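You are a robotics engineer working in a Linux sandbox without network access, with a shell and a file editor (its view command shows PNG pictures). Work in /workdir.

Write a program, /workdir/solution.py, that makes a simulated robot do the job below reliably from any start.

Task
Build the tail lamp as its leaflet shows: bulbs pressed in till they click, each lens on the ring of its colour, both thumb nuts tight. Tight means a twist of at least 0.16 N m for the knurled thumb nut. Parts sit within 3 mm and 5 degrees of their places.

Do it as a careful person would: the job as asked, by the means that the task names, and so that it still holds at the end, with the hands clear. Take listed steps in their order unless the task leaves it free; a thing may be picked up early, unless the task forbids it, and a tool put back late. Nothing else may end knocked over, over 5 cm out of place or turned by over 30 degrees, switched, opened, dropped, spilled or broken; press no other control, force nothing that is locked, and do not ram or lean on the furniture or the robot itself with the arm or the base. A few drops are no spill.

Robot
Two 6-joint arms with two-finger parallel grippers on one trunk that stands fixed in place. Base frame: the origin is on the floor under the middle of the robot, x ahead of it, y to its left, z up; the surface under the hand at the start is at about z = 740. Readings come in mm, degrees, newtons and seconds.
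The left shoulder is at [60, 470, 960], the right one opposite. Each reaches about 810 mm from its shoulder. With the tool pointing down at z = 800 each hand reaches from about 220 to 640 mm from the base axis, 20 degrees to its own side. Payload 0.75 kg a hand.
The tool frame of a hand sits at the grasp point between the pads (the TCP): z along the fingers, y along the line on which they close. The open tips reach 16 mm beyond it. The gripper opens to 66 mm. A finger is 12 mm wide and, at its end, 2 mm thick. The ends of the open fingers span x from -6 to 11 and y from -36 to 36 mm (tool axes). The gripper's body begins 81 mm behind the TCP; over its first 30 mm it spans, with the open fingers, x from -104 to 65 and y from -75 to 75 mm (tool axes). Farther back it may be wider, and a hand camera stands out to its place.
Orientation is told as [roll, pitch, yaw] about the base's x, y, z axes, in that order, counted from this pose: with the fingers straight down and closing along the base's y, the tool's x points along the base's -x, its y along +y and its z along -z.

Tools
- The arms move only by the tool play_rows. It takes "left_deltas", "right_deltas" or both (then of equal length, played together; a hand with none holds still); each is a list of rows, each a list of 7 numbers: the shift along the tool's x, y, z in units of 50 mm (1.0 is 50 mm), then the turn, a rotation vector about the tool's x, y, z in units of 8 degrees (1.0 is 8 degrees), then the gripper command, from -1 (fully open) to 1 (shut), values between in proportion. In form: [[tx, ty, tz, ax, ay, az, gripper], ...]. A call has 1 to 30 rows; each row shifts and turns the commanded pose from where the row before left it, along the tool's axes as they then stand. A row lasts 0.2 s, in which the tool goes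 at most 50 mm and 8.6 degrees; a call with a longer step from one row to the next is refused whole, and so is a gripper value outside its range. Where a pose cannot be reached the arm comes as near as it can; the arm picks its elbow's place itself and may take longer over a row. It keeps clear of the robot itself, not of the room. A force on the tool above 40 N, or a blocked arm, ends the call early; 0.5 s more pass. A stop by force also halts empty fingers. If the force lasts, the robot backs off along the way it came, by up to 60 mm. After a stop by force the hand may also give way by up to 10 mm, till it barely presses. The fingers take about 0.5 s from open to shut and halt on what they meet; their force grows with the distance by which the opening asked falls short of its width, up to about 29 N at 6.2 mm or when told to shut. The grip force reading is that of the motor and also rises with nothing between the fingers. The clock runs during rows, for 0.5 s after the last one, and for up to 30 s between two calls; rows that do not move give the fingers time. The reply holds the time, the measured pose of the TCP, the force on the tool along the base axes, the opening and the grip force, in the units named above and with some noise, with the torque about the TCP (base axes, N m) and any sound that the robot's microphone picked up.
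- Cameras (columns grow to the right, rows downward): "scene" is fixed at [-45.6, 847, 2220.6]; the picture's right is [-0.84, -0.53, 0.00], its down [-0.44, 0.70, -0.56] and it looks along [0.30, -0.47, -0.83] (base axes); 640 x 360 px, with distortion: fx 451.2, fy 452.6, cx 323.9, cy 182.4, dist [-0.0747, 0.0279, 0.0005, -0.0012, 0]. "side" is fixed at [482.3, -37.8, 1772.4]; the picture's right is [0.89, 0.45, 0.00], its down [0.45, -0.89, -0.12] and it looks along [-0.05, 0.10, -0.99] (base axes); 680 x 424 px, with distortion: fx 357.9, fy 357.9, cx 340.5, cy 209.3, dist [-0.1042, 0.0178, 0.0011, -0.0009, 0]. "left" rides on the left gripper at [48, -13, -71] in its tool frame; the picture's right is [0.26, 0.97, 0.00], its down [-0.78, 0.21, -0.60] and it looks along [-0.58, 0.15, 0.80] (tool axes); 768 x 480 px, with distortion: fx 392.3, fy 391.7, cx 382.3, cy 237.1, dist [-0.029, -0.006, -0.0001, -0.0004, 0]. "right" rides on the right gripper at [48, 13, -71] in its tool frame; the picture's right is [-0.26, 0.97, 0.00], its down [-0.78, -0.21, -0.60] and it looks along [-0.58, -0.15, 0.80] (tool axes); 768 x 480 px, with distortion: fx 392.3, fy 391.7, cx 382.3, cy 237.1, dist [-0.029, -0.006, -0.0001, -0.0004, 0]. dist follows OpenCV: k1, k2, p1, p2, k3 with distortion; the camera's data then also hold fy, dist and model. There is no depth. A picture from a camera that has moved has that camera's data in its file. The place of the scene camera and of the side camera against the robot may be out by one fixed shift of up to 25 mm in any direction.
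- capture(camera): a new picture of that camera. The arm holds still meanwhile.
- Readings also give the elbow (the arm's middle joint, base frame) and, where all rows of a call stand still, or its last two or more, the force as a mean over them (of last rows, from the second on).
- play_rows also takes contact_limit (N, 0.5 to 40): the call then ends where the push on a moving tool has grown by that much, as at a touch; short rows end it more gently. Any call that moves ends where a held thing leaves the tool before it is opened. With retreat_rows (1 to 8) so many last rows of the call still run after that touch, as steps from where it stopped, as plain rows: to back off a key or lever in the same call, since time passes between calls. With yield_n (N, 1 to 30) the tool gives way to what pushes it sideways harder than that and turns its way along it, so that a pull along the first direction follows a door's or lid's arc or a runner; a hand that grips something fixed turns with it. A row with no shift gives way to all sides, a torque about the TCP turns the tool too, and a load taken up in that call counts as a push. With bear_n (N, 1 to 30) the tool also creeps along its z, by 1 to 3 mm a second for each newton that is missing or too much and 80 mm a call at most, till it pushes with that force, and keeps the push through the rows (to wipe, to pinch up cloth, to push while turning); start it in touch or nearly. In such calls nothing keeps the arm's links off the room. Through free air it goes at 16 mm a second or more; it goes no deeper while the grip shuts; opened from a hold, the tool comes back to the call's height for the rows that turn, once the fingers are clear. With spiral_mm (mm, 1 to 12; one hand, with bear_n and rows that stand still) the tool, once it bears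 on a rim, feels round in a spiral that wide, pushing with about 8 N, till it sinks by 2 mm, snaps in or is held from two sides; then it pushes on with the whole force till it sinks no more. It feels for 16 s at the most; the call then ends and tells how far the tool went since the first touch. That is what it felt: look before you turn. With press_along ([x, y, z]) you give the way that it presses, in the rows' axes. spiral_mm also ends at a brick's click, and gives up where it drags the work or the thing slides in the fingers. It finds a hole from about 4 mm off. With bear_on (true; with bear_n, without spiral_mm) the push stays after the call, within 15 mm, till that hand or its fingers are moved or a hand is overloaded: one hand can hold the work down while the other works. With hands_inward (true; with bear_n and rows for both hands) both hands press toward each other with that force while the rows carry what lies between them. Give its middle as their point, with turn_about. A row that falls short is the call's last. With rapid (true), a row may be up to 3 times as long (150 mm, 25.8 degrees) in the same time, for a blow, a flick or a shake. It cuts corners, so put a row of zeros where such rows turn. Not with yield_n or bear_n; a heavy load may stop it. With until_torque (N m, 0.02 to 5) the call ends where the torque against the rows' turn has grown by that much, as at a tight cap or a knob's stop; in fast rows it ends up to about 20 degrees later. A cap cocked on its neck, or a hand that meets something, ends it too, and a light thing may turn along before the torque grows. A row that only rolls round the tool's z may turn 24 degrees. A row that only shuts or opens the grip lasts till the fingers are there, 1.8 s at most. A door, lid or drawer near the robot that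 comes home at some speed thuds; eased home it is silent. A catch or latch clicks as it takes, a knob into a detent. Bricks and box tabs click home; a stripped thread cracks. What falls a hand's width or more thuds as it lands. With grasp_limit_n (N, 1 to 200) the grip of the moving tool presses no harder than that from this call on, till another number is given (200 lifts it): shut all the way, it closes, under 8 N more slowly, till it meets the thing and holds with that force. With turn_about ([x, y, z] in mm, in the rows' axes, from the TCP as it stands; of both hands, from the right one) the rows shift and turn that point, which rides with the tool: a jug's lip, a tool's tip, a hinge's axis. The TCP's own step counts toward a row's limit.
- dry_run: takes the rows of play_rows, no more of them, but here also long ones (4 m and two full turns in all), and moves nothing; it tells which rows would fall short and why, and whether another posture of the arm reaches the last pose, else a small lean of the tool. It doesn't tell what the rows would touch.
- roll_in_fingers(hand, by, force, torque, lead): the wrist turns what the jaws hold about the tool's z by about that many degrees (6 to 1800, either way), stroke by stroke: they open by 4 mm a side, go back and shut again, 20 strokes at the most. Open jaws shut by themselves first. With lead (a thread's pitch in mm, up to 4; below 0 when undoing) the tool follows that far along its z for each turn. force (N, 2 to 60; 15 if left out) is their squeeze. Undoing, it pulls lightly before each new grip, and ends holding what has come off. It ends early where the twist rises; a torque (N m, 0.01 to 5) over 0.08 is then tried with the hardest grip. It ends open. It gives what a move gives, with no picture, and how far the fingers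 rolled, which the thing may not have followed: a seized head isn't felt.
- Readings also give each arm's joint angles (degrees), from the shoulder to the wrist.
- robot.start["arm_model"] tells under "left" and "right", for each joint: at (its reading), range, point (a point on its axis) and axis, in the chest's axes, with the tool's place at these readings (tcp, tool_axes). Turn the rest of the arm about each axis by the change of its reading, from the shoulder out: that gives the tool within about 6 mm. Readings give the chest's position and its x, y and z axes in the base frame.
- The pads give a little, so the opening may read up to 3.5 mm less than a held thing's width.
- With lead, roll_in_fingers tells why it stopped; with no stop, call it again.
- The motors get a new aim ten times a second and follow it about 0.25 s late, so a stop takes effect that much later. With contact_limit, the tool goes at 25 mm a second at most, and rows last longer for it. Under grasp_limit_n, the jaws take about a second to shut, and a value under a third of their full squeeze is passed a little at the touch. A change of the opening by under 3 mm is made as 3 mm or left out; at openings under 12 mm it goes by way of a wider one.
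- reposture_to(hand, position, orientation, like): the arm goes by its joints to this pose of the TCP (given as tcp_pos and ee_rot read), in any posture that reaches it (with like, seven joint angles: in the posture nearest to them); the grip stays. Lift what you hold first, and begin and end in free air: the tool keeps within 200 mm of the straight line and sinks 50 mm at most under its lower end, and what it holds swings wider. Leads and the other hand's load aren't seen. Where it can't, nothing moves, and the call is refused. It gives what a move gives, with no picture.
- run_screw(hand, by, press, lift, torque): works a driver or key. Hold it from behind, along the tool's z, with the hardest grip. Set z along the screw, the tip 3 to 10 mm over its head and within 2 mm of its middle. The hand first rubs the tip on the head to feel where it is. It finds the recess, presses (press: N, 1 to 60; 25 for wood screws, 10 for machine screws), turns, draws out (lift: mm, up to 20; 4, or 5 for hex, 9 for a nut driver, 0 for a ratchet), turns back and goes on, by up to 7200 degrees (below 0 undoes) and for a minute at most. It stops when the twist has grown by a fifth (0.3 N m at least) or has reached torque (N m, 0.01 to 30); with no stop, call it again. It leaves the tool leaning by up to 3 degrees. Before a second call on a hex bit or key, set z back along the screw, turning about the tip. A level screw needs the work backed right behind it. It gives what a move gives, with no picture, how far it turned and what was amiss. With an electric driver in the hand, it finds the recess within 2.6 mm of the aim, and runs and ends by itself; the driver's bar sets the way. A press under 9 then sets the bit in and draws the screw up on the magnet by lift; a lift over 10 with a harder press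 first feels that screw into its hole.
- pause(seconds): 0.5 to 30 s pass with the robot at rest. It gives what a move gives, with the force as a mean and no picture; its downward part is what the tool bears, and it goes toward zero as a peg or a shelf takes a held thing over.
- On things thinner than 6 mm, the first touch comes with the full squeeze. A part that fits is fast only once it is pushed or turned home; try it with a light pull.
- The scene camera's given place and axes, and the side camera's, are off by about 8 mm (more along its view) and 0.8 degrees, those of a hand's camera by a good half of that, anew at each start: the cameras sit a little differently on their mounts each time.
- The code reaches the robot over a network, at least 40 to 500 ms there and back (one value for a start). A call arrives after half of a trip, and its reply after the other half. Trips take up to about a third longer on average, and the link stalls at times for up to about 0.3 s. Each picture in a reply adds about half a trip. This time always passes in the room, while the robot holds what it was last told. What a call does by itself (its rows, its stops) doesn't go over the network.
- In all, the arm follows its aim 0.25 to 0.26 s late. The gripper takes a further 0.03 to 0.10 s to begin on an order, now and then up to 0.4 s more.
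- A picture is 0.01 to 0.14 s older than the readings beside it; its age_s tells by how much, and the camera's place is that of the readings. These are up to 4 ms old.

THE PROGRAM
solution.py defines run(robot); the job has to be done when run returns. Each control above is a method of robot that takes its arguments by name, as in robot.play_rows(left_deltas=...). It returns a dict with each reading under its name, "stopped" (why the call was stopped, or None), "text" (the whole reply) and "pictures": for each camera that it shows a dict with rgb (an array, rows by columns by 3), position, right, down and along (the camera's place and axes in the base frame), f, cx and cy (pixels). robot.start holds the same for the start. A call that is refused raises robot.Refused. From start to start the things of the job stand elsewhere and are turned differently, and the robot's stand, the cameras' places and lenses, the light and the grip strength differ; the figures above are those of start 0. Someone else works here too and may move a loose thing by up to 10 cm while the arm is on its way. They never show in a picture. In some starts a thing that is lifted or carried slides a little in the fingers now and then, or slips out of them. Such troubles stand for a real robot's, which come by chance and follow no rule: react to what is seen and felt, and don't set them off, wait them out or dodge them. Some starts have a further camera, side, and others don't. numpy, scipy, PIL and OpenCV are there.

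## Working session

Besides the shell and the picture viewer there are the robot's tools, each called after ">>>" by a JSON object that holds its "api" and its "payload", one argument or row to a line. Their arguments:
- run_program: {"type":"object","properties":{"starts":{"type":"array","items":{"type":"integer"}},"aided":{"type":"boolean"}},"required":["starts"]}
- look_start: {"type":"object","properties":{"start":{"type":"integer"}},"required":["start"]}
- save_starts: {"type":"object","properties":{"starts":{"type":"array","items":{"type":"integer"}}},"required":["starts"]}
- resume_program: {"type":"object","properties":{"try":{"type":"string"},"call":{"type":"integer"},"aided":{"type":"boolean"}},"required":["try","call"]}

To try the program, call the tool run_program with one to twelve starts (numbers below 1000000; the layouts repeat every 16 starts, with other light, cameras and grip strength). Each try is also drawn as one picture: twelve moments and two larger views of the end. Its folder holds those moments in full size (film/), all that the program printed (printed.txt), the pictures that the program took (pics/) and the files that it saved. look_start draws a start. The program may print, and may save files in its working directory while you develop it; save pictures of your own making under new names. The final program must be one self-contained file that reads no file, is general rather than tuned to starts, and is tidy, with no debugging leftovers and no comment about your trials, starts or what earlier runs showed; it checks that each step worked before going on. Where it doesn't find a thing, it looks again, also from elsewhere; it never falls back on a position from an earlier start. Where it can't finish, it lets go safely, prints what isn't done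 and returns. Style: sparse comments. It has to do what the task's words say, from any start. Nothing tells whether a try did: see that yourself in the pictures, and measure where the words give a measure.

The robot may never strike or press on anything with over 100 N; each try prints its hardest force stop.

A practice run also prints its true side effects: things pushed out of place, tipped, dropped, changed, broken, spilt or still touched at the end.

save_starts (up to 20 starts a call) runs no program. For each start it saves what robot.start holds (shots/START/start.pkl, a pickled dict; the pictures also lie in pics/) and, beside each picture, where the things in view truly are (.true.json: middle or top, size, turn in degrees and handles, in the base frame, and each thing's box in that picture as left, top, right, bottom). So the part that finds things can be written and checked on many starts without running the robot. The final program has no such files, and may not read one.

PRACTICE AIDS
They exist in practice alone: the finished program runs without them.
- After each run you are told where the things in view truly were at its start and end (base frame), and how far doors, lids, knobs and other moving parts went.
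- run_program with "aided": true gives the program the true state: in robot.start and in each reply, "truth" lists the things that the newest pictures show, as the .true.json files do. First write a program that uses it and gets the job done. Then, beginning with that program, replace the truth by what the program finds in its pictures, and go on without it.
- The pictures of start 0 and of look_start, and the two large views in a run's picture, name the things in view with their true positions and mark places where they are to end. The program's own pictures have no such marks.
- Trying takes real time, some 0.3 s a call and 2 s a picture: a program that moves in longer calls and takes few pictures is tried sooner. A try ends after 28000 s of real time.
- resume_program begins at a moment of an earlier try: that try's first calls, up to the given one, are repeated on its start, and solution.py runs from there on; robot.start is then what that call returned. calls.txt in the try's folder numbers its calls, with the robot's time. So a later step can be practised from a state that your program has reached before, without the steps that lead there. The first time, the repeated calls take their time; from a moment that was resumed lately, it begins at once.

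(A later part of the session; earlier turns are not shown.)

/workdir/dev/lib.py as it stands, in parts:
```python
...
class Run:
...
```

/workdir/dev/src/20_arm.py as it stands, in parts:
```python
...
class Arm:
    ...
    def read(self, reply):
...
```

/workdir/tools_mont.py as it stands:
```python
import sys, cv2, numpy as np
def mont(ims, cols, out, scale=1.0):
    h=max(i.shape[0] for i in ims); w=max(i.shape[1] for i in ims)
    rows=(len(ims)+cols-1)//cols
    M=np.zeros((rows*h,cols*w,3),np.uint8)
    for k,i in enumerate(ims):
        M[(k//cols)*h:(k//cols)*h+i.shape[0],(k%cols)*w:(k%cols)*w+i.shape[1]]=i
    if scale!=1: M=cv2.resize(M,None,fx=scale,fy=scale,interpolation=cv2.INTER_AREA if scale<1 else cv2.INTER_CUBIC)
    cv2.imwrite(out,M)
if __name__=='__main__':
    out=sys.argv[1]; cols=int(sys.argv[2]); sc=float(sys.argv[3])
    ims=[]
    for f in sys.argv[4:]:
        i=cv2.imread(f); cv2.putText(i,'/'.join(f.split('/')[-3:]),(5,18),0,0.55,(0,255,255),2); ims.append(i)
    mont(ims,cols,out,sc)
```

```bash
cd /workdir && cat dev/log.py dev/full.py dev/res.py dev/o.sh dev/lib.py dev/v.py dev/h.py dev/ed.py; ls runs | tail -12
```

```text
import pickle as _pk, time as _tm, traceback as _tb, sys as _sys
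np.set_printoptions(precision=2, suppress=True, linewidth=220)
LOG = []; CHECK = []
STATE = {"clock": 0, "calls": 0, "bench": None, "truth": None}
class Proxy:
    def __init__(self, robot):
        self._r = robot; self.start = robot.start; self.Refused = robot.Refused
    def __getattr__(self, name):
        f = getattr(self._r, name)
        def call(**kw):
            r = f(**kw)
            STATE["calls"] += 1; STATE["clock"] = r.get("clock", STATE["clock"]); STATE["last"] = r
            if r.get("stopped"): print(f"   [{STATE['calls']}] {name} stopped: {r['stopped']}") if "torque grew" not in r["stopped"] else 0
            extra = [l for l in r.get("text", "").split("\n") if any(w in l.lower() for w in ("sound", "click", "thud", "heard", "crack"))]
            if extra: print(f"   [{STATE['calls']}] heard: {extra}")
            return r
        return call
def _name(shape): return next(k for k, v in SHAPES.items() if v is shape)
def snapshot(b):
    part = lambda p: p and (p.kind, p.pose, p.score, p.colour)
    return dict(calls=STATE["calls"], frame=b.frame, housing=b.housing, bare=np.packbits(b.bare), parts=[part(p) for p in b.parts],
                members=[(_name(s), T) for s, T in b.lamp.members], extra={k: ({y: [np.median(c, 0)] if c else [] for y, c in v.items()} if k == "paint" else v) for k, v in b.__dict__.items() if k in ("paint", "done", "recess_from", "lost_at")},
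                arms={a.side: dict(bias=a.bias.copy(), trim=a.trim, mount=a.mount, shoulder=a.shoulder, opening=a.opening, aim=a.aim, held=a.held, load=part(a.load), reading=a.reading, width=a.width) for a in b.arms})
def restore(b, S):
    b.frame, b.housing = S["frame"], S["housing"]; b.bare = np.unpackbits(S["bare"])[:b.bare.size].reshape(b.bare.shape) > 0
    b.parts = [Part(*p) for p in S["parts"]]; b.lamp.members = [(SHAPES[k], T) for k, T in S["members"]]; b.__dict__.update(S["extra"])
    for a in b.arms:
        a.__dict__.update(S["arms"][a.side]); a.load = a.load and Part(*a.load)
def checkpoint(name):
    S = snapshot(STATE["bench"]); CHECK.append((name, _pk.dumps(S))); print("== checkpoint", name, "call", STATE["calls"], "view", len(LOG), "clock", STATE["clock"])
_look = Arm.look
def look(self):
    v = _look(self); r = STATE["last"]; b = STATE["bench"]
    f = _sys._getframe(1); tag = []
    while f and len(tag) < 5:
        if f.f_code.co_name != "look_from": tag.append(f.f_code.co_name)
        f = f.f_back
    v.index = len(LOG)
    LOG.append(dict(call=STATE["calls"], side=self.side, tag=tag, bias=self.bias.copy(), width=self.width, truth=r.get("truth"),
                    housing=b.housing.copy(), state=_pk.dumps(snapshot(b)), note=STATE.get("note"), mount=self.mount))
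    if STATE.get("verbose"): print(f"  view {v.index} c{STATE['calls']} {self.side[0]} {' '.join(tag[:2])}")
    return v
Arm.look = look
def logged(robot, job):
    t = _tm.time(); real = _sys.stdout; _sys.stdout = open('out.txt', 'w', buffering=1)
    try:
        job(Proxy(robot))
    except Exception:
        _tb.print_exc(file=_sys.stdout)
    b = STATE["bench"]
    _pk.dump(dict(views=LOG, checks=CHECK, joints=JOINTS, bias={a.side: a.bias for a in b.arms} if b else None, housing=b.frame if b else None,
                  truth=robot.start.get("truth")), open("log.pkl", "wb"))
    _sys.stdout.close(); _sys.stdout = real; print("".join(open("out.txt").readlines()[-2:])[-300:], end="")
    print("calls", STATE["calls"], "pictures", len(LOG), "clock", STATE["clock"], "real", round(_tm.time() - t), "cpu", round(_tm.process_time()))
JOINTS = []
_play = Arm.play
def play(self, rows, **o):
    q0 = self.joints(self.reading); _play(self, rows, **o); f = _sys._getframe(1)
    JOINTS.append((STATE["calls"], self.side, f.f_code.co_name, f.f_back.f_code.co_name, len(rows), self.joints(self.aim), self.joints(self.reading), self.force, self.torque, self.width, q0, self.trim, self.load and self.load.kind))
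Arm.play = play
def resumed(robot, cls):
    import base64, zlib
    S = _pk.loads(zlib.decompress(base64.b64decode(RESUME))); st = dict(robot.start)
    pic = dict(position=[0, 0, 0], right=[1, 0, 0], down=[0, 1, 0], along=[0, 0, 1])
    st.update({"arm_model": {s: {"point": [0, [0, 0, 0]]} for s in ("left", "right")}, "chest position": [0, 0, 0], "pictures": {"left": pic, "right": pic}})
    for s in ("left", "right"):
        for k, v in (("_ee_rot", [0, 0, 0]), ("_tcp_pos", [400, 0, 900]), ("_force", [0, 0, 0]), ("_ft_torque", [0, 0, 0]), ("_width", 66)): st.setdefault(s + k, v)
    robot.start = st; b = STATE["bench"] = cls(robot); restore(b, S); STATE["calls"] = S["calls"]; STATE["verbose"] = True
    return b

def job(robot):
    b = resumed(robot, Job) if "RESUME" in globals() else Job(robot)
    STATE["bench"] = b
    steps = list(b.steps())
    for i in range(getattr(b, "done", 0) if "FROM" not in globals() else FROM, min(len(steps), globals().get("UPTO", 99))):
        b.done = i; checkpoint(str(i)); print("##", i, steps[i][0])
        try:
            b.attempt(*steps[i][1:])
        except Trouble as t:
            print("GAVE UP", steps[i][0], t); b.free_hands(); print("GAVE UP", steps[i][0], t); return
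        if i == 0:
            print([(str(p), round(float(p.score), 2)) for p in b.parts], b.ring_colours()); STATE["verbose"] = True
    b.free_hands(); b.done = i + 1; checkpoint("end"); print("ALL DONE, troubles:", open("out.txt").read().count("!! trouble"))
def run(robot): logged(robot, job)
# usage: res.py run checkpoint-name|view-index -> writes tmp/resume.py
import sys,pickle,glob,base64,zlib
d=glob.glob(f'/workdir/runs/{sys.argv[1]}')[0]; D=pickle.load(open(d+'/log.pkl','rb'))
blob=D['views'][int(sys.argv[2])]['state'] if sys.argv[2].isdigit() else dict(D['checks'])[sys.argv[2]]
open('/workdir/tmp/resume.py','w').write(f'RESUME = {base64.b64encode(zlib.compress(blob))!r}\n'); print('resume',d,'call',pickle.loads(blob)['calls'])
#!/bin/bash
# usage: o.sh run from-step to-step  (compact log)
awk -v a="$2" -v b="${3:-$2}" '/^## /{s=$2} s>=a+0 && s<=b+0' /workdir/runs/$1/out.txt | grep -v "^== \|^   width\|^  view" | sed -E 's/ +/ /g; s/\[ /[/g; s/ \]/]/g; s/refit \[[^]]*\] //g' | cut -c1-${W:-110}
import glob,pickle,sys,types,time
sys.path.insert(0,'/workdir'); sys.path.insert(0,'/workdir/dev')
for f in sorted(glob.glob('/workdir/dev/src/*.py')): exec(compile(open(f).read(),f,'exec'))
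from tools_mont import mont
np.set_printoptions(precision=2,suppress=True,linewidth=200)
def fake_arm(start,side): return Arm(types.SimpleNamespace(start=pickle.load(open(f'/workdir/shots/{start}/start.pkl','rb'))),side)
def old_view(arm,e):
    arm.reading=camera_pose(e['pic'])@inverse(arm.mount); arm.width=e['r'][arm.side+'_width']; v=View(e['pic'],arm); v.raw=e['pic']['rgb']; return v
def canvas(v,s=1,box=None):
    im=v.raw[:,:,::-1] if hasattr(v,'raw') else v.rgb[:,:,::-1].astype(np.uint8)
    box=box or (0,0,*v.size); x0,y0,x1,y1=box
    M=np.array([[s,0,(0.5-x0)*s-.5],[0,s,(0.5-y0)*s-.5]]); return cv2.warpAffine(im,M,(int((x1-x0)*s),int((y1-y0)*s)),flags=cv2.INTER_CUBIC),M
def dots(c,uv,col=(0,255,0),r=6):
    im,M=c
    for u in np.reshape(uv,(-1,2))@M[:,:2].T+M[:,2]:
        if np.abs(u).max()<3000: cv2.circle(im,tuple(np.round(u*8).astype(int)),r,col,-1,cv2.LINE_AA,3)
    return c
def label(c,t): cv2.putText(c[0],str(t),(4,16),0,0.5,(0,255,255),1,cv2.LINE_AA); return c
def around(v,P,half):
    u=v.project(P).round().astype(int); return (u[0]-half,u[1]-half,u[0]+half,u[1]+half)
import json,os
class Run:
    def __init__(self,name):
        self.dir=glob.glob(f'/workdir/runs/{name}*')[0] if not name.startswith('/') else name; self.name=os.path.basename(self.dir)
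        self.start=int(self.name.split('start')[1]); D=pickle.load(open(self.dir+'/log.pkl','rb')); self.__dict__.update(D)
        self.files=[f for f in sorted(glob.glob(self.dir+'/pics/*.json'),key=lambda f:int(os.path.basename(f).split('_')[0])) if not os.path.basename(f).startswith('000') and 'true' not in f and ('left' in f or 'right' in f)]
        self.files=self.files[len(self.files)-len(self.views):]
    def find(self,*tags): return [i for i,e in enumerate(self.views) if all(t in e['tag'] for t in tags)]
    def view(self,i,final=False):
        e=self.views[i]; p=json.load(open(self.files[i])); p['rgb']=cv2.imread(self.files[i][:-4]+'png')[:,:,::-1].copy()
        a=fake_arm(0,e['side']); a.mount=e['mount']; a.bias=self.bias[e['side']] if final else e['bias']; a.reading=camera_pose(p)@inverse(a.mount); a.width=e['width']
        v=View(p,a); v.raw=p['rgb']; v.e=e; v.index=i; return v
    def to_true(self):
        h=[t for t in self.truth if 'housing' in t['name']][0]
        return flat_pose([*h['centre'][:2],740],h['yaw']+90)@flat_pose([5,0,0])@inverse(self.housing)
_starts={}
def fake_arm(start,side):
    if start not in _starts: _starts[start]=pickle.load(open(f'/workdir/shots/{start}/start.pkl','rb'))
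    return Arm(types.SimpleNamespace(start=_starts[start]),side)
def state_of(r,i):
    return pickle.loads(r.views[i]['state'])
def bench_at(r,i):
    g={}; src=open('/workdir/dev/log.py').read(); src=src[src.index('def restore'):src.index('def checkpoint')]; exec(src,globals())
    fake_arm(0,'left'); b=[c for c in globals().values() if isinstance(c,type) and issubclass(c,Bench)][-1](types.SimpleNamespace(start=_starts[0])); restore(b,state_of(r,i)); return b
def fit_pic(v,shape,T,s=2,half=None,col=(0,255,0),c=None):
    c=c or canvas(v,s,around(v,apply(T,getattr(shape,'middle',0*Z)),half) if half else None); P,n=shape.edges(v,T); uv=v.project(apply(T,P)); return dots(c,uv[v.sees(uv)],col,7)
# usage: v.py run cols scale idx|tag ...
exec(open('/workdir/dev/lib.py').read())
r=Run(sys.argv[1]); idx=[]
for a in sys.argv[4:]:
    if ':' in a: lo,hi=a.split(':'); idx+=list(range(len(r.views)))[int(lo) if lo else None:int(hi) if hi else None]
    elif a.lstrip('-').isdigit(): idx.append(int(a)%len(r.views))
    else: idx+=r.find(*a.split(','))
ims=[]
for i in idx:
    im=cv2.imread(r.files[i][:-4]+'png')[::-1,::-1].copy(); e=r.views[i]
    cv2.putText(im,f"{i} c{e['call']} {e['side'][0]} {' '.join(e['tag'][:2])} {e['note'] or ''}",(5,22),0,0.75,(0,255,255),2); ims.append(im)
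mont(ims,int(sys.argv[2]),'/workdir/tmp/a.png',float(sys.argv[3]))
# usage: h.py cols scale run:idx ...   overlays the state after that view
exec(open('/workdir/dev/lib.py').read())
ims=[]
for a in sys.argv[3:]:
    name,i=a.split(':'); r=Run(name); i=int(i)%len(r.views); v=r.view(i); b=bench_at(r,min(i+1,len(r.views)-1)); arm=getattr(b,v.e['side']); c=canvas(v)
    if not arm.load: arm=getattr(bench_at(r,i),v.e['side'])
    if arm.load: fit_pic(v,arm.load.shape,v.tool@arm.held,c=c)
    b0=bench_at(r,i); b.lamp=b0.lamp
    fit_pic(v,b.lamp,b.housing,c=c,col=(255,255,0))
    im=c[0][::-1,::-1].copy(); cv2.putText(im,f"{name[-4:]} {i} c{v.e['call']} {v.e['tag'][1]}",(5,22),0,0.7,(0,255,255),2); ims.append(im)
mont(ims,int(sys.argv[1]),'tmp/a.png',float(sys.argv[2]))
def sub(p,*pairs):
    import glob
    p=glob.glob('/workdir/dev/src/'+p+'*')[0] if p[0].isdigit() else '/workdir/'+p; s=open(p).read()
    for a,b in zip(pairs[::2],pairs[1::2]):
        if isinstance(a,tuple): i=s.index(a[0]); j=s.index(a[1],i) if a[1] else len(s); s=s[:i]+b+s[j:]; continue
        assert a in s,a
        s=s.replace(a,b)
    open(p,'w').write(s)
016_start10
017_start10
018_start10
019_start10
020_start10
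021_start10
022_start32
022_start34
022_start35
022_start38
022_start39
022_start44
```

```bash
cd /workdir && for s in 32 38 44 34; do echo "=== $s"; awk '/^## /{s=$2} s==10' runs/022_start$s/out.txt | grep -v "^== \|^   width" | sed -E 's/ +/ /g; s/\[ /[/g; s/ \]/]/g' | cut -c1-150 | head -32; done
```

```text
=== 32
## 10 bezel
 plan -1.0797326332589647 left 35.00000000016366
 view 108 c465 l take fit_bezel
 refit [0.83] spot bezel None 0.83 0.83 [0.02 -0.19 -0.4]
 view 109 c467 l take fit_bezel
 refit [0.81] spot bezel None 0.81 0.81 [0.28 -0.8 0.24]
 grasp error [-0.56 0.15 -0.39 0.03 -0.01 0.12] [-5.7 2. 1.4]
 view 110 c472 l look_at_load insert
 refit [0.63, 0.66, 0.6, 0.42] in hand 0.66 [0.59 -1.17 7.06 -3.15 -0.53 0.2]
 refit [0.23, 0.28, 0.25, 0.72] lamp 0.72 [-35.86 -7.98 1.74 -0.27 -0.24 6.58]
 view 111 c475 l look_at_load insert
 refit [0.54, 0.59, 0.57, 0.98] in hand 0.98 [6.23 8.99 -44.68 23.57 -0.01 2.33]
 refit [0.14, 0.17, 0.49, 0.61] lamp 0.61 [-31.27 -14.42 -1.14 -0.26 -0.14 -1.19]
 entry [-2.36 -3.52 1.31 -0.25 -0.28 -0.5] [2.3 0.9 0.7]
 down [1.87 1.22 13.89 -0.21 -0.17 0.03] [0.1 3.2 8.5]
 down [3.2 0.53 14.12 -0.46 -0.8 0.07] [-1.8 5.5 13.6]
 view 112 c499 l look_at_load insert
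 refit [0.75, 1.0] in hand 1.0 [1.93 0.27 -7.98 1.72 1.04 0.91]
 refit [0.58, 0.58, 0.59, 0.59] lamp 0.59 [-0.13 -5.28 -0.51 0.02 -0.03 -1.06]
 entry [-2.7 -0.69 -1.51 -0. -0.04 -0.31] [5.7 -1.2 0.9]
 down [2.34 0.26 18.06 -0.28 -0.64 0.06] [3.7 -1.8 4.2]
 view 113 c522 l look_at_load insert
 refit [0.84, 0.99] in hand 0.99 [0.99 0.28 -2.23 0.61 -1.74 0.28]
 refit [0.61, 0.64, 0.61, 0.6] lamp 0.64 [1.13 1.91 -0.08 0.01 -0.02 1.07]
 entry [-1.24 -0.49 -0.73 -0.15 -0.08 -0.11] [6.9 -3. -1.2]
 down [-0.52 0.17 15.51 -0.32 0.12 0.1] [4.5 -1.3 1.5]
 down [-0.58 -0.57 10.42 0.12 -0.5 -0.48] [1.4 0.7 1.1]
 down [0.79 -0.72 7.28 -0.06 -0.34 0.] [3. 0. 4.4]
 down [1.48 -0.78 5.76 -0.05 -0.46 -0.02] [0.6 -0.4 6.3]
 view 114 c543 l look_at_load insert
 refit [1.0] in hand 1.0 [0.25 -0.06 1.16 -0.34 -1.14 0.02]
 refit [0.48, 0.6, 0.63, 0.56] lamp 0.63 [4.74 -1.59 -0.26 0.09 0.12 2.08]
=== 38
## 10 bezel
 plan 4.3405369582738835 left 25.00000000024577
 view 121 c561 l take fit_bezel
 refit [0.9] spot bezel None 0.9 0.9 [-0.07 0.26 -0.25]
 view 122 c563 l take fit_bezel
 refit [0.72, 0.85] spot bezel None 0.85 0.85 [-0.22 0.5 0.02]
 grasp error [-0.92 0.08 -0.69 -0.01 0.21 0.18] [2.9 -0.7 -0.8]
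 view 123 c571 l look_at_load insert
 refit [0.93] in hand 0.93 [-0.49 1.52 1.16 0.34 0.21 -0.05]
 refit [0.83] lamp 0.83 [0.83 -0.6 -0.41 0.01 0. -0.19]
 view 124 c574 l look_at_load insert
 refit [0.93] in hand 0.93 [0.03 0.24 -1.4 0.74 -0.1 0.02]
 refit [0.59, 0.71] lamp 0.71 [-1.59 2.45 -0.41 0.09 -0.02 1.03]
 entry [-0.07 -0.53 0.52 -0.02 -0.01 -0.08] [1.4 -0.1 -1.8]
 down [0.09 0.79 12.29 -0.1 -0.26 -0.3] [-0.6 0.3 0.5]
 down [0.07 0.47 7.23 -0.01 -0.25 -0.31] [-0.5 0.2 -0.1]
 down [0.05 0.4 2.11 -0.04 -0.25 -0.22] [-1.7 1.7 1.2]
 down [0.58 0.2 1.61 -0.03 -0.34 -0.18] [-4.1 3.7 10.2]
 view 125 c586 l look_at_load lies_level
 refit [0.72, 0.7, 0.74, 0.7] in hand 0.74 [0.2 -2.66 20.95 -9.7 -0.92 0.37]
 ends [18.17 64.49]
 view 126 c588 l look_at_load insert
 refit [0.33, 0.47, 0.97] in hand 0.97 [-0.4 8.68 -28.14 13.71 0.96 -0.2]
 refit [0.68, 0.86] lamp 0.86 [-1.69 3.85 -0.43 -0.01 0.01 0.14]
 entry [0.18 0.1 -0.11 -0.05 -0.24 -0.33] [-0.1 2.1 -0.9]
 down [-1.09 0.48 11.74 0.02 0.16 -0.13] [-2. 1.5 -0.1]
 down [-0.96 -0.19 6.53 0. 0.16 0.06] [-1. 1.1 0.8]
 down [-0.5 -0.92 2.05 0.1 -0.09 0.01] [-4.3 2.4 4.4]
 down [0.22 -1.77 2.46 -0.31 -0.21 -0.05] [-5.2 3.6 10.]
 view 127 c606 l look_at_load lies_level
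 refit [0.6, 0.84, 0.82, 0.77] in hand 0.84 [-0.21 -0.87 20.07 -8.61 -0.18 -0.15]
 ends [20.31 62.53]
=== 44
## 10 bezel
 plan 5.6 right 10.000000000649868
 view 97 c417 r take fit_bezel
 refit [0.86] spot bezel None 0.86 0.86 [0.59 0.08 -0.36]
 view 98 c419 r take fit_bezel
 refit [0.82] spot bezel None 0.82 0.82 [0.18 0.05 0.31]
 grasp error [-0.51 -0.13 -0.69 0.41 0.22 -0.26] [4.3 1.1 -0.5]
 view 99 c430 r look_at_load insert
 refit [0.47, 0.83, 0.81, 0.8] in hand 0.83 [0.27 0.03 -3.54 -1.38 0.4 -0.18]
 refit [0.6, 0.63, 0.64, 0.56] lamp 0.64 [-2.15 -0.18 -0.11 -0.06 0.02 1.33]
 view 100 c433 r look_at_load insert
 refit [0.89] in hand 0.89 [0.14 -0.07 -0.17 -0.11 0.3 -0.04]
 refit [0.62, 0.62, 0.61, 0.63] lamp 0.63 [1.25 1.13 -4.43 0.07 0.18 -0.27]
 entry [-0.11 0.22 0.65 0.01 -0.18 0.17] [-3.6 -2.6 -0.5]
 down [1.19 0.2 13.63 -0. -0.2 -0.03] [-1.3 -1.5 0.4]
 down [-0.16 -0.27 8.89 -0.06 0.11 -0.04] [0.6 -0.1 0.8]
 down [-0.29 0.26 5.25 0.06 0.12 -0.01] [0.1 -0.5 2.1]
 down [-0.5 0.23 1.91 0.08 0.13 0.02] [0.7 -1. 1.4]
 down [-0.6 -0.01 -0.94 0.1 0.14 0.04] [-1.3 -1.2 3.7]
 down [-0.5 -0.01 -0.95 0.1 0.14 0.04] [-0.8 -0.6 3.6]
 view 101 c444 r look_at_load lies_level
 refit [0.57, 0.55, 0.8, 0.77] in hand 0.8 [4.1 -0.54 8.61 4.49 -0.39 -1.85]
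 ends [38.74 16.09]
 view 102 c446 r look_at_load insert
 refit [0.41, 0.85, 0.89] in hand 0.89 [-3.24 -3.71 -8.37 -5.79 0.06 1.11]
 refit [0.66, 0.66, 0.7] lamp 0.7 [-2.5 -0.32 0.49 0.02 -0.05 0.81]
 entry [-0.09 0.66 0.45 -0. -0.07 -0.11] [1.3 -0.2 -1.1]
 down [1.15 1.17 16.91 0.11 -0.42 0.11] [-2.2 -3.7 8.9]
 view 103 c463 r look_at_load insert
 refit [0.47, 0.87] in hand 0.87 [0.39 -0.23 -3.01 -1.43 0.31 -0.19]
 refit [0.59, 0.61, 0.61, 0.66] lamp 0.66 [0.73 2.88 -4.07 0.42 0.17 -0.17]
 entry [-0.19 0.3 -1.44 0.19 -0.06 0.16] [-1.2 -2.4 -2.]
=== 34
## 10 bezel
 plan 5.6 right 10.000000000649868
 view 92 c383 r take fit_bezel
 refit [0.86] spot bezel None 0.86 0.86 [0.77 -0.21 -0.51]
 view 93 c385 r take fit_bezel
 refit [0.82] spot bezel None 0.82 0.82 [-0.34 0.06 0.17]
 grasp error [-0.56 0.61 0.91 0.5 0.03 -0.31] [1.8 0.8 0.]
 view 94 c395 r look_at_load insert
 refit [0.24, 0.89] in hand 0.89 [0.66 -4.06 -19.63 -9.66 0.69 -0.6]
 refit [0.4, 0.51, 0.57, 0.61] lamp 0.61 [-11.29 0.63 0.45 0.3 0.4 4.88]
 view 95 c398 r look_at_load insert
 refit [0.87] in hand 0.87 [-0.04 -0.35 -0.95 -0.61 0.47 -0.07]
 refit [0.57, 0.58, 0.6, 0.63] lamp 0.63 [1.44 1.35 -3.84 0.11 0.16 -0.52]
 entry [0.37 0.82 0.21 0.23 -0. 0.09] [-0.6 -2.1 -1.3]
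 down [-0.17 1.38 15.44 0.29 -0.29 0.21] [-0.1 -0.2 1.6]
 down [0.01 1.82 14.59 0.4 -0.38 0.37] [-2.2 -2.8 5.5]
 view 96 c418 r look_at_load insert
 refit [0.28, 0.87] in hand 0.87 [1.37 0.27 -14.37 -6.33 0.58 -0.48]
 refit [0.56, 0.57, 0.56, 0.54] lamp 0.57 [-1.36 1.89 -0.35 -0.03 -0. -0.21]
 entry [0.52 -0. -0.51 -0.11 -0.18 0.04] [0.9 0.8 -1.7]
 down [0.21 0.09 15.52 0.12 0.27 -0.2] [-1.1 -1.8 2.9]
 down [0.51 -0.26 9.49 -0.08 0.36 -0.26] [-0.8 -0.2 1.1]
 down [0.22 -0.1 4.36 -0.06 0.36 -0.16] [-0.9 -0.4 1.6]
 down [0.61 0.6 1.36 0.16 0.26 -0.31] [-1.5 -2.9 5.2]
 down [0.93 1.18 1.65 0.37 0.26 -0.31] [-4.3 -5.2 12.3]
 view 97 c431 r look_at_load lies_level
 refit [0.62, 0.59, 0.56, 0.7] in hand 0.7 [11.94 3.37 33.4 4.55 -1.12 -4.8]
 ends [64.92 41.91]
 view 98 c433 r look_at_load insert
 refit [0.33, 0.43, 0.54, 0.41] in hand 0.54 [1.17 5.04 -18.97 -9.68 -2.64 -0.57]
 refit [0.33, 0.53, 0.47, 0.51] lamp 0.53 [3.57 -2.35 -0.21 0.05 0.09 -0.58]
 entry [-2.48 -1.56 -11.65 -0.97 0.93 -0.3] [-3.4 -5.8 18.9]
```

```bash
cd /workdir && python dev/v.py 022_start32 3 0.6 108:114
```

```text
(no output)
```

View /workdir/tmp/a.png

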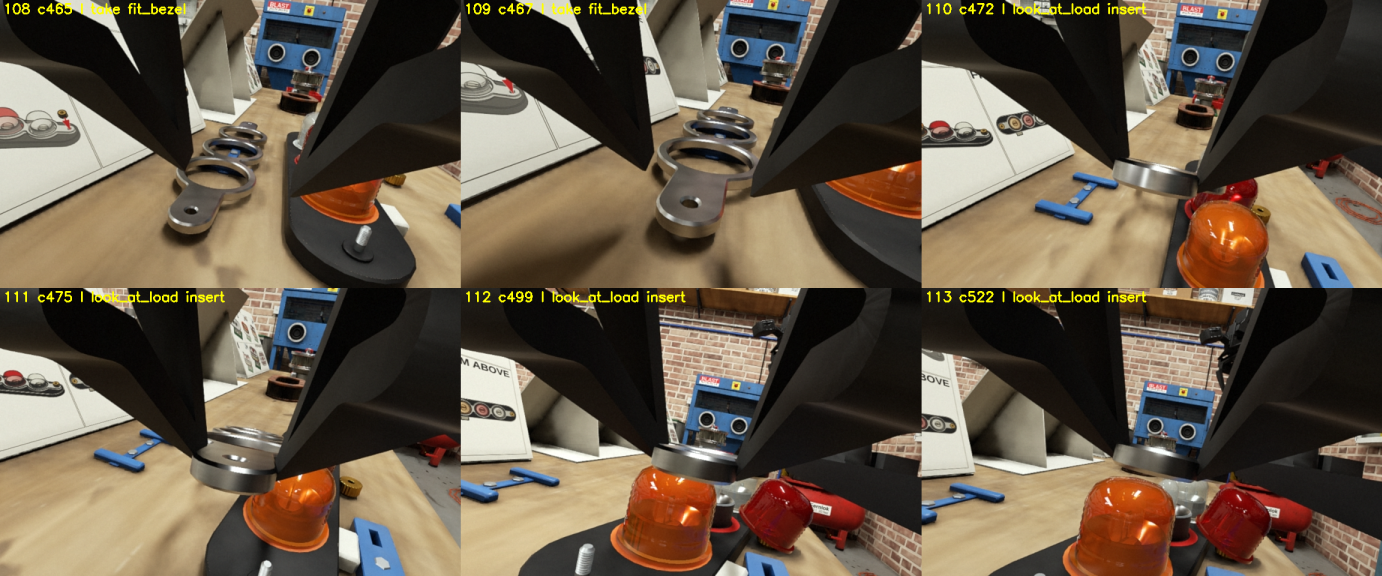

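```bash
cd /workdir && cat dev/p4.py dev/sim.py; python dev/p4.py 2>&1 | cut -c1-220 | head -40; python - <<'E'
import json,glob
t=json.load(open(glob.glob('/workdir/shots/0/pics/*side.true.json')[0]))
for x in (t if isinstance(t,list) else t['things']):
    if 'bezel' in x['name'] or 'stand' in x['name'] or 'rest' in x['name']: print(x)
print([x['name'] for x in (t if isinstance(t,list) else t['things'])])
E
```

```text
exec(open('/workdir/dev/sim.py').read())
for k in range(16):
    b=bench(k); bz=[p for p in b.parts if p.kind=='bezel'][0]
    for y in SOCKETS: b.lamp.members.append((SHAPES['lens'],pose([0,y,16])))
    b.parts=[p for p in b.parts if p.kind in('bezel','nut')]
    yaw=heading((inverse(b.housing)@bz.pose)[:3,0]); seat=b.housing@flat_pose([0,0,18],180*round(yaw/180))
    for arm in b.arms:
        out=[]
        for lean in range(0,46,9):
            outward = bz.pose[:3, 1] * np.sign(bz.pose[:3, 1] @ (arm.shoulder - bz.spot))
            grasp = upright_grasp("bezel", bz.pose[:3, 3] + TAB * outward, heading(-outward), lean); target=seat@inverse(bz.pose)@grasp
            out.append(f"{arm.ease(grasp):4.0f}/{b.room(arm,grasp,42,b.obstacles(grasp[:3,3],bz)):3.0f} {arm.ease(target):3.0f}/{b.room(arm,target,38,b.obstacles(target[:3,3],bz)):3.0f} |")
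        print(f'{k:2d}',arm.side[0],*out)
# offline smoke test: planning on a synthetic bench
exec(open('/workdir/dev/lib.py').read())
A=pickle.load(open('/workdir/tmp/all.pkl','rb'))
def bench(k):
    if 0 not in _starts: fake_arm(0,'left')
    b=Job(types.SimpleNamespace(start=_starts[0])); L=A[k]
    h=[t for t in L if 'housing' in t['name']][0]; b.frame=b.housing=flat_pose([*h['centre'][:2],740],h['yaw']+90)@flat_pose([5,0,0])
    for t in L:
        n=t['name']; c=[*t['centre'][:2],740]
        if 'bulb' in n: b.parts.append(Part('bulb',flat_pose(c,t['yaw']+180)@LYING,1))
        elif 'bezel' in n: b.parts.append(Part('bezel',flat_pose([*c[:2],748],t['yaw']+90),1))
        elif 'thumb' in n: b.parts.append(Part('nut',pose(c),1))
        elif 'lens' in n: b.parts.append(Part('lens',pose(c),1,n.split()[0]))
        elif 'reflector' in n: b.parts.append(Part('reflector',pose(c),1))
    x,y,_=np.moveaxis(apply(inverse(b.frame),table_grid(b.frame,CELL)),-1,0); b.bare=(x>-225)&(y<395)
    b.recess_from=apply(inverse(b.frame),[p for p in b.parts if p.kind=='bezel'][0].spot)[1]-215
    for a in b.arms: a.reading=b.rest(a); a.resync()
    return b
 0 l  -15/ 22  18/  2 |  -15/ 21  21/  2 |   -6/ 21  23/  2 |   -1/ 20  24/  2 |   -0/ 20  23/  2 |   -1/ 14  21/  2 |
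 0 r  -15/ 22  -2/  2 |  -15/ 21   7/  2 |  -15/ 21  12/  2 |  -15/ 20  15/  2 |  -15/ 20  17/  2 |   -9/ 14  17/  2 |
 1 l  -15/ 30  15/  2 |   -5/ 29  19/  2 |    3/ 28  22/  2 |    7/ 27  24/  2 |    8/ 27  22/  2 |    8/ 16  24/  2 |
 1 r  -15/ 28  15/  2 |  -15/ 28  18/  2 |   -8/ 29  21/  2 |   -1/ 29  22/  2 |    1/ 29  21/  2 |    1/ 16  20/  2 |
 2 l  -15/ 11  24/  2 |    1/ 11  27/  2 |    6/ 10  26/  2 |    9/  8  22/  2 |    9/  9  23/  2 |    9/  2  27/  2 |
 2 r   10/ 15  25/  2 |   15/ 16  29/  2 |   18/ 15  21/  2 |   19/ 15  15/  2 |   20/ 15  15/  2 |   19/  9  20/  2 |
 3 l  -15/ 22  19/  2 |  -15/ 23  22/  2 |   -5/ 23  23/  2 |   -0/ 20  23/  2 |    1/ 23  23/  2 |    1/ 16  21/  2 |
 3 r  -15/  5  18/  2 |    2/  3  23/  2 |    8/  1  24/  2 |   11/ -2  16/  2 |   12/ -3  12/  2 |   12/ -8  15/  2 |
 4 l  -15/ 34   4/  2 |  -15/ 34  11/  2 |   -2/ 33  15/  2 |    2/ 32  18/  2 |    4/ 32  19/  2 |    4/ 16  18/  2 |
 4 r  -15/ 24  20/  2 |  -15/ 25  23/  2 |   -3/ 26  25/  2 |    2/ 26  26/  2 |    4/ 25  26/  2 |    4/ 16  24/  2 |
 5 l   23/ 27  31/  2 |   25/ 28  23/  2 |   27/ 29  18/  2 |   27/ 25  18/  2 |   26/ 21  21/  2 |   24/ 16  27/  2 |
 5 r  -15/ 29   3/  2 |  -15/ 28  10/  2 |  -15/ 27  15/  2 |  -15/ 25  18/  2 |  -10/ 25  19/  2 |   -5/ 16  19/  2 |
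 6 l    1/ 25  25/  2 |    6/ 26  28/  2 |    9/ 26  29/  2 |   10/ 23  29/  2 |   10/ 26  27/  2 |    9/ 16  25/  2 |
 6 r  -15/  8 -15/  2 |  -15/  6 -15/  2 |  -15/  4  -2/  2 |  -15/  1   5/  2 |  -15/ -0   9/  2 |  -16/ -5  10/  2 |
 7 l   25/ 19  28/  2 |   28/ 18  26/  2 |   27/ 17  18/  2 |   26/ 15  12/  2 |   28/ 15  13/  2 |   25/  9  19/  2 |
 7 r  -15/ 27  18/  2 |  -15/ 28  21/  2 |  -15/ 28  24/  2 |  -15/ 26  25/  2 |  -15/ 24  25/  2 |   -7/ 16  23/  2 |
 8 l  -15/ 25  15/  2 |   -3/ 25  19/  2 |    5/ 25  23/  2 |    9/ 25  23/  2 |   10/ 26  20/  2 |   11/ 16  22/  2 |
 8 r   14/ 28  29/  2 |   17/ 30  28/  2 |   19/ 31  22/  2 |   20/ 30  19/  2 |   20/ 31  21/  2 |   18/ 16  26/  2 |
 9 l    6/ 16  25/  2 |   11/ 16  29/  2 |   15/ 15  22/  2 |   16/ 14  17/  2 |   17/ 14  17/  2 |   16/  8  21/  2 |
 9 r    6/ 16  26/  2 |   11/ 16  29/  2 |   14/ 15  23/  2 |   16/ 14  19/  2 |   16/ 14  19/  2 |   15/  8  24/  2 |
10 l   10/ 27  23/  2 |   13/ 27  27/  2 |   16/ 26  25/  2 |   17/ 25  21/  2 |   17/ 25  21/  2 |   16/ 16  25/  2 |
10 r  -15/ 27  19/  2 |  -15/ 27  23/  2 |   -0/ 26  25/  2 |    5/ 25  23/  2 |    7/ 25  22/  2 |    7/ 16  25/  2 |
11 l    9/ 27  28/  2 |   12/ 28  30/  2 |   15/ 27  26/  2 |   16/ 27  24/  2 |   15/ 27  27/  2 |   14/ 16  29/  2 |
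11 r    0/ 23  18/  2 |    8/ 23  23/  2 |   13/ 22  23/  2 |   16/ 20  15/  2 |   17/ 21  12/  2 |   16/ 14  15/  2 |
12 l  -15/ 15 -15/  2 |  -15/ 15   0/  2 |  -15/ 15   7/  2 |  -15/ 13  11/  2 |  -15/ 14  13/  2 |  -16/  8  14/  2 |
12 r    8/ 15  28/  2 |   11/ 15  29/  2 |   14/ 15  25/  2 |   14/ 13  24/  2 |   14/ 14  26/  2 |   13/  8  29/  2 |
13 l   23/ 22  28/  2 |   26/ 22  20/  2 |   27/ 21  14/  2 |   25/ 19  13/  2 |   27/ 20  17/  2 |   25/ 14  23/  2 |
13 r  -15/ 27   8/  2 |  -15/ 27  14/  2 |  -15/ 27  18/  2 |    0/ 26  21/  2 |    3/ 26  21/  2 |    4/ 16  21/  2 |
14 l    0/ 28  25/  2 |    6/ 29  28/  2 |    9/ 29  28/  2 |   10/ 28  27/  2 |   10/ 28  29/  2 |    9/ 16  26/  2 |
14 r  -15/ 29  11/  2 |   -0/ 29  17/  2 |    7/ 29  21/  2 |   10/ 28  22/  2 |   12/ 28  18/  2 |   12/ 16  19/  2 |
15 l  -15/ 15  21/  2 |   -1/ 15  24/  2 |    5/ 14  27/  2 |    8/ 13  22/  2 |    9/ 13  21/  2 |    9/  7  25/  2 |
15 r   11/ 15  28/  2 |   16/ 15  28/  2 |   18/ 14  20/  2 |   20/ 13  16/  2 |   20/ 13  17/  2 |   18/  7  22/  2 |
{'name': 'chrome bezel', 'centre': [612.0, 57.0, 752.0], 'size': [301.0, 74.0, 8.0], 'yaw': -92.0, 'tilt': 0, 'foot_top_z': [748.0, 756.0], 'box': [366, 197, 423, 293]}
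['tail lamp housing', 'lamp reflector', 'orange lens', 'lamp reflector', 'red lens', 'lamp reflector', 'white lens', 'chrome bezel', 'wedge bulb', 'wedge bulb', 'wedge bulb', 'knurled thumb nut', 'knurled thumb nut']
```

```bash
cd /workdir && python - <<'E'
exec(open('/workdir/dev/lib.py').read())
ims=[]
for n,idx in (('022_start38',(123,124,125)),('022_start44',(99,100,101)),('022_start34',(93,94,97))):
    r=Run(n)
    for i in idx:
        im=cv2.imread(r.files[i][:-4]+'png')[::-1,::-1].copy(); cv2.putText(im,f"{n[-2:]} {i}",(5,22),0,0.75,(0,255,255),2); ims.append(im)
mont(ims,3,'tmp/a.png',0.6)
E
```

```text
(no output)
```

View /workdir/tmp/a.png

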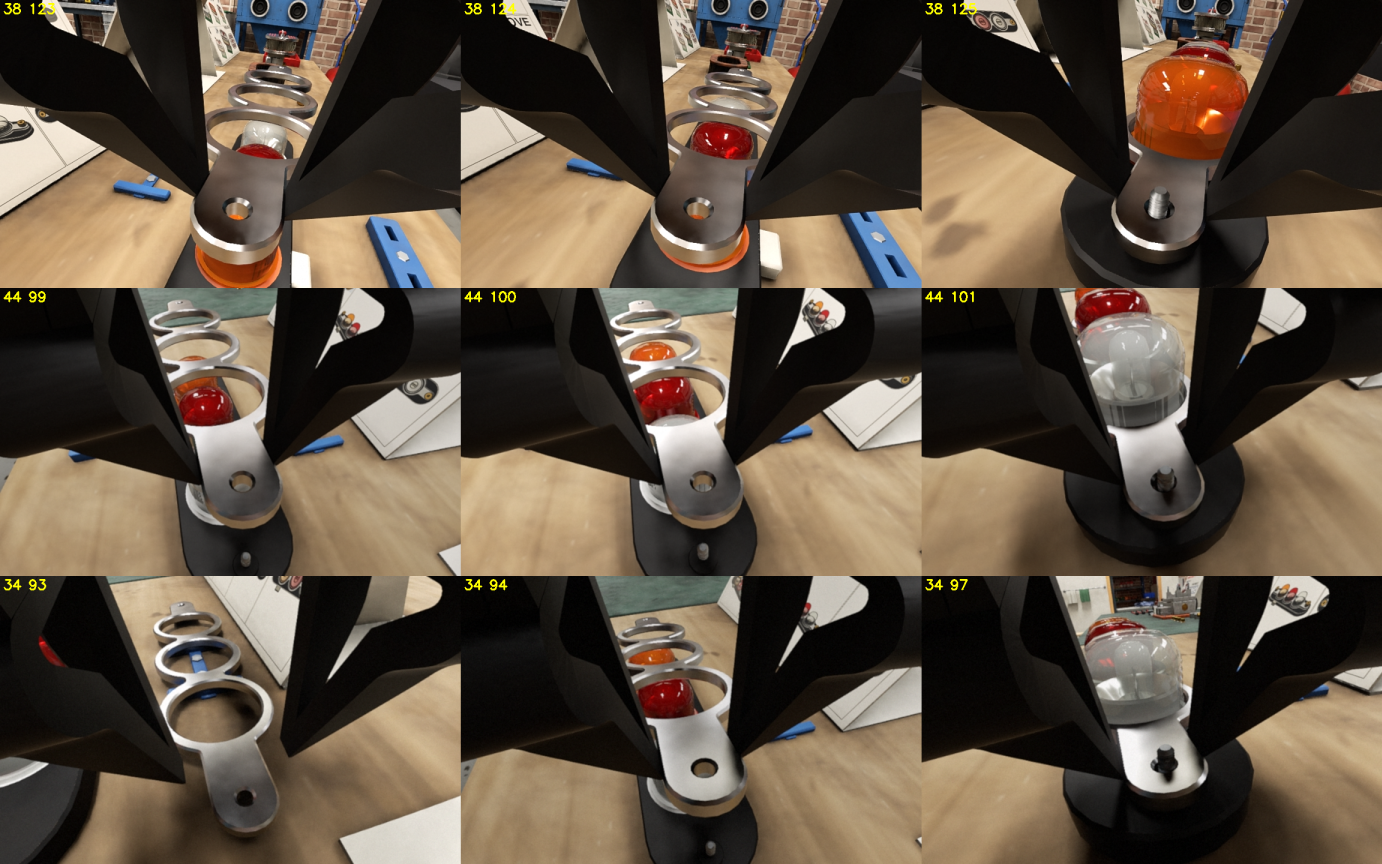

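```bash
cd /workdir && ls runs/022_start34; sed -n '390,394p' runs/022_start34/calls.txt | cut -c1-300; cat runs/022_start34/printed.txt | tail -20 | cut -c1-250; ls runs/022_start34/pics | head; cat runs/022_start34/pics/$(ls runs/022_start34/pics | grep json | sed -n 30p) | head -c 900
```

```text
calls.txt
film
film.png
log.pkl
out.txt
pics
printed.txt
solution.py
390 587.2 s play_rows
391 588.3 s play_rows
392 589.8 s play_rows
393 591.7 s play_rows
394 593.2 s play_rows
   down [ 1.21 -0.42 -1.89 -0.14 -0.27  0.15] [-1.8  1.3  3.1]
GAVE UP bezel the bezel does not sit well in the fingers
calls 611 pictures 123 clock 952.6 real 1317 cpu 84
000_left.json
000_left.png
000_right.json
000_right.png
000_scene.json
000_scene.png
000_side.json
000_side.png
003_left.json
003_left.png
{"position": [449.3, -213.0, 979.6], "right": [-0.9951, -0.0194, 0.0971], "down": [0.0803, 0.4151, 0.9062], "along": [-0.0579, 0.9096, -0.4115], "f": 392.3, "cx": 382.3, "cy": 237.1, "fy": 391.7, "dist": [-0.029, -0.006, -0.0001, -0.0004, 0], "model": "radial", "age_s": 0.095}
```

```bash
cd /workdir && for s in 35 39; do echo "=== $s"; W=130 dev/o.sh 022_start$s 10; done; python - <<'E'
import pickle,numpy as np
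for s in (32,34,35,38,39,44):
    D=pickle.load(open(f'/workdir/runs/022_start{s}/log.pkl','rb'))
    print(s,[(j[1][0],j[12][:3],round(j[9],1)) for j in D['joints'] if j[12] and j[2]=='move' and j[3]=='take'])
E
```

```text
=== 35
## 10 bezel
 plan 1.8489043029801437 right 10.000000000649868
 spot bezel None 0.88 0.88 [0.41 0.03 -0.44]
 spot bezel None 0.77 0.77 [-0. -0.48 0.69]
 grasp error [-0.44 -0.39 -0.44 -0.09 -0.11 -0.15] [-5.3 -3.6 1.6]
 in hand 0.91 [1.22 -2.53 -19.83 -9.4 0.08 -0.34]
 lamp 0.65 [-23.1 7.47 -3.76 0.4 0.22 9.7]
 in hand 0.91 [0.1 -0.06 -4.68 -2.17 -0.03 -0.08]
 lamp 0.69 [-0.73 -2.31 -4.06 0.34 -0.06 -0.45]
 entry [-0.29 -0.1 0.1 -0.05 0.23 -0.18] [1.5 0.4 -1.4]
 down [1.28 0.52 16.47 0.34 -0.53 0.27] [-0.1 -0.5 1.5]
 in hand 0.9 [0.85 -3.02 -28.54 -12.72 0.08 -0.5]
 lamp 0.66 [-1.41 -2.08 -0.39 0.1 0.04 0.13]
 entry [-0.37 0.46 0.66 0.18 -0.02 0.09] [0.2 0.5 -1.6]
 down [0.05 -0.41 12.11 -0.26 0.03 0.01] [-0.7 -2.3 1.5]
 down [0.27 -0.24 6.7 -0.13 -0.16 -0.] [-0.5 -1.3 1.9]
 down [-0.07 -0.39 1.48 -0.2 -0.07 0.05] [-0.8 -1.4 1.4]
 down [-0.04 -0.04 -0.15 0.03 -0.09 0.05] [-3.6 -4.6 8.6]
 in hand 0.7 [2.57 -0.33 29.9 11.72 -1.58 -1.41]
 ends [76.51 20.96]
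 in hand 0.76 [-2.52 -6.47 -36.77 -16.62 -0.86 0.85]
 lamp 0.61 [-9.16 -5.24 -0.12 0.3 0.17 2.86]
 entry [0.26 0.47 1.15 0.1 -0.08 0.08] [1.6 -0.4 0.9]
 down [-0.08 0.78 13.99 0.44 -0.27 0.06] [-1. -2.4 2.1]
 down [-0.78 0.57 10.38 0.25 -0.11 0.08] [-2.5 -2.3 1.8]
 down [-0.96 0.47 6.91 0.17 0.06 0.11] [-2. -1.9 2.1]
 down [-0.72 0.92 5.2 0.28 0.04 0.1] [-3.1 -3.4 3.7]
 in hand 0.97 [-1.24 -9.59 -38.79 -19.04 0. -0.07]
 lamp 0.75 [-6.38 -5.86 0.44 0.01 -0.11 3.07]
 entry [0.08 0.11 -1.9 -0.14 0.06 -0.09] [0. -0.3 -1.7]
 down [-0.28 0.07 14.26 0.15 -0.12 0.29] [-3.3 -2.6 1.9]
 down [-0.49 0.06 8.44 0.17 -0.3 0.21] [-1. -2.3 2.2]
 down [0.43 0.77 6.78 0.27 -0.96 0.49] [-4.6 -3. 6.6]
 in hand 0.94 [0.25 -0.31 -4.04 -0.86 0.97 -0.12]
 lamp 0.74 [-0.49 -2.27 0.36 -0.01 -0.01 0.79]
 entry [-0.83 0.74 0.34 0.17 -0.3 0.27] [1.8 -0.9 -2.2]
 down [0.63 -0.41 14.06 0.06 -0.19 -0.06] [-1.8 -4.4 2.5]
 down [0.16 -0.08 10.75 0.18 -0.25 0.04] [-0.8 -4.2 2.1]
 down [0.38 0.1 6.3 -0.03 -0.09 0.2] [-2.8 -3.1 1.4]
 down [0.87 0.98 4.71 0.32 -0.79 0.27] [-0.4 -2.3 3.]
 in hand 0.7 [2.74 0. -31.91 -8.12 0.69 -1.04]
 ends [-26.72 10.21]
 lamp 0.78 [-0.43 0.85 0.23 -0.03 0.02 1.95]
 seated 0.8 [-0.02 1.11 -0.15 -0.05 0.16 -0.]
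=== 39
## 10 bezel
 plan 5.6 left 10.000000000649868
 spot bezel None 0.9 0.9 [-0.11 0.61 -0.32]
 spot bezel None 0.82 0.82 [0.13 0.34 -0.15]
 grasp error [0.76 -0.29 0.49 -0.23 -0.29 0.2] [-2.3 1.1 1.2]
 in hand 0.92 [0.39 0.62 1.19 0.17 0.35 0.29]
 lamp 0.71 [0.52 -0.38 -0.38 0.01 0. 0.59]
 in hand 0.91 [-0.17 0.24 0.1 0.17 0.21 0.01]
 lamp 0.75 [-0.48 0.17 -0.02 0.02 -0. -0.06]
 entry [-0.31 -0.23 -0.7 0.12 0.27 -0.08] [0.7 -0.3 0.8]
 down [-1.3 0.82 13.05 0.11 0.27 0.19] [-2.8 2.4 0.9]
 down [-1.48 0.75 6.35 0.09 0.37 0.07] [-1.7 1.7 1.]
 down [-1.23 0.72 0.74 0.1 0.27 -0.02] [-2.5 3.6 1.9]
 down [-0.06 -0.47 1.46 -0.05 -0.05 -0.16] [-5.4 6.4 11.1]
 in hand 0.82 [-0.91 0.36 0.22 0.13 0.11 -0.32]
 ends [20.76 21.2]
 lamp 0.69 [0.74 -2.54 -0.01 -0.01 0.01 -0.25]
 seated 0.85 [-0.15 0.5 0.59 0.16 0.11 -0.]
32 [('l', 'ref', 47.9), ('l', 'ref', 48.9), ('l', 'ref', 48.7), ('l', 'bul', 18.6), ('r', 'bul', 4.3), ('l', 'bul', 18.6), ('r', 'bul', 4.3), ('l', 'bul', 4.3), ('r', 'len', 53.9), ('l', 'len', 55.0), ('l', 'len', 55.6), ('r', 'len', 55.2), ('l', 'bez', 29.4)]
34 [('l', 'ref', 48.5), ('l', 'ref', 48.2), ('l', 'ref', 47.5), ('r', 'bul', 4.3), ('l', 'bul', 4.3), ('l', 'bul', 4.3), ('r', 'len', 55.8), ('r', 'len', 54.5), ('r', 'len', 54.1), ('r', 'bez', 29.4), ('l', 'bez', 29.4)]
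35 [('l', 'ref', 48.5), ('l', 'ref', 48.8), ('l', 'ref', 48.5), ('r', 'bul', 4.1), ('r', 'bul', 4.1), ('l', 'bul', 18.1), ('r', 'bul', 4.1), ('r', 'len', 54.8), ('r', 'len', 55.5), ('r', 'len', 54.8), ('r', 'bez', 29.2), ('r', 'nut', 21.8), ('l', 'nut', 21.8), ('r', 'nut', 21.5)]
38 [('l', 'ref', 48.4), ('l', 'ref', 48.7), ('l', 'ref', 48.4), ('l', 'bul', 18.5), ('r', 'bul', 4.2), ('l', 'bul', 18.5), ('r', 'bul', 4.2), ('l', 'bul', 18.5), ('r', 'bul', 4.2), ('l', 'len', 54.7), ('r', 'len', 54.7), ('l', 'len', 55.4), ('r', 'len', 54.0), ('l', 'len', 55.6), ('l', 'bez', 29.3), ('l', 'bez', 29.3), ('l', 'bez', 29.3), ('l', 'bez', 29.3)]
39 [('l', 'ref', 48.4), ('l', 'ref', 48.4), ('l', 'ref', 48.4), ('r', 'bul', 4.4), ('l', 'bul', 4.2), ('l', 'bul', 4.2), ('r', 'len', 54.6), ('r', 'len', 55.7), ('r', 'len', 55.0), ('l', 'bez', 29.3), ('l', 'nut', 21.6), ('r', 'nut', 22.0)]
44 [('l', 'ref', 48.1), ('l', 'ref', 48.8), ('l', 'ref', 48.5), ('r', 'ref', 48.8), ('l', 'bul', 4.1), ('l', 'bul', 4.1), ('l', 'bul', 4.1), ('r', 'len', 53.6), ('r', 'len', 55.1), ('r', 'len', 54.8), ('r', 'bez', 29.2), ('r', 'bez', 29.2), ('r', 'bez', 29.2)]
```

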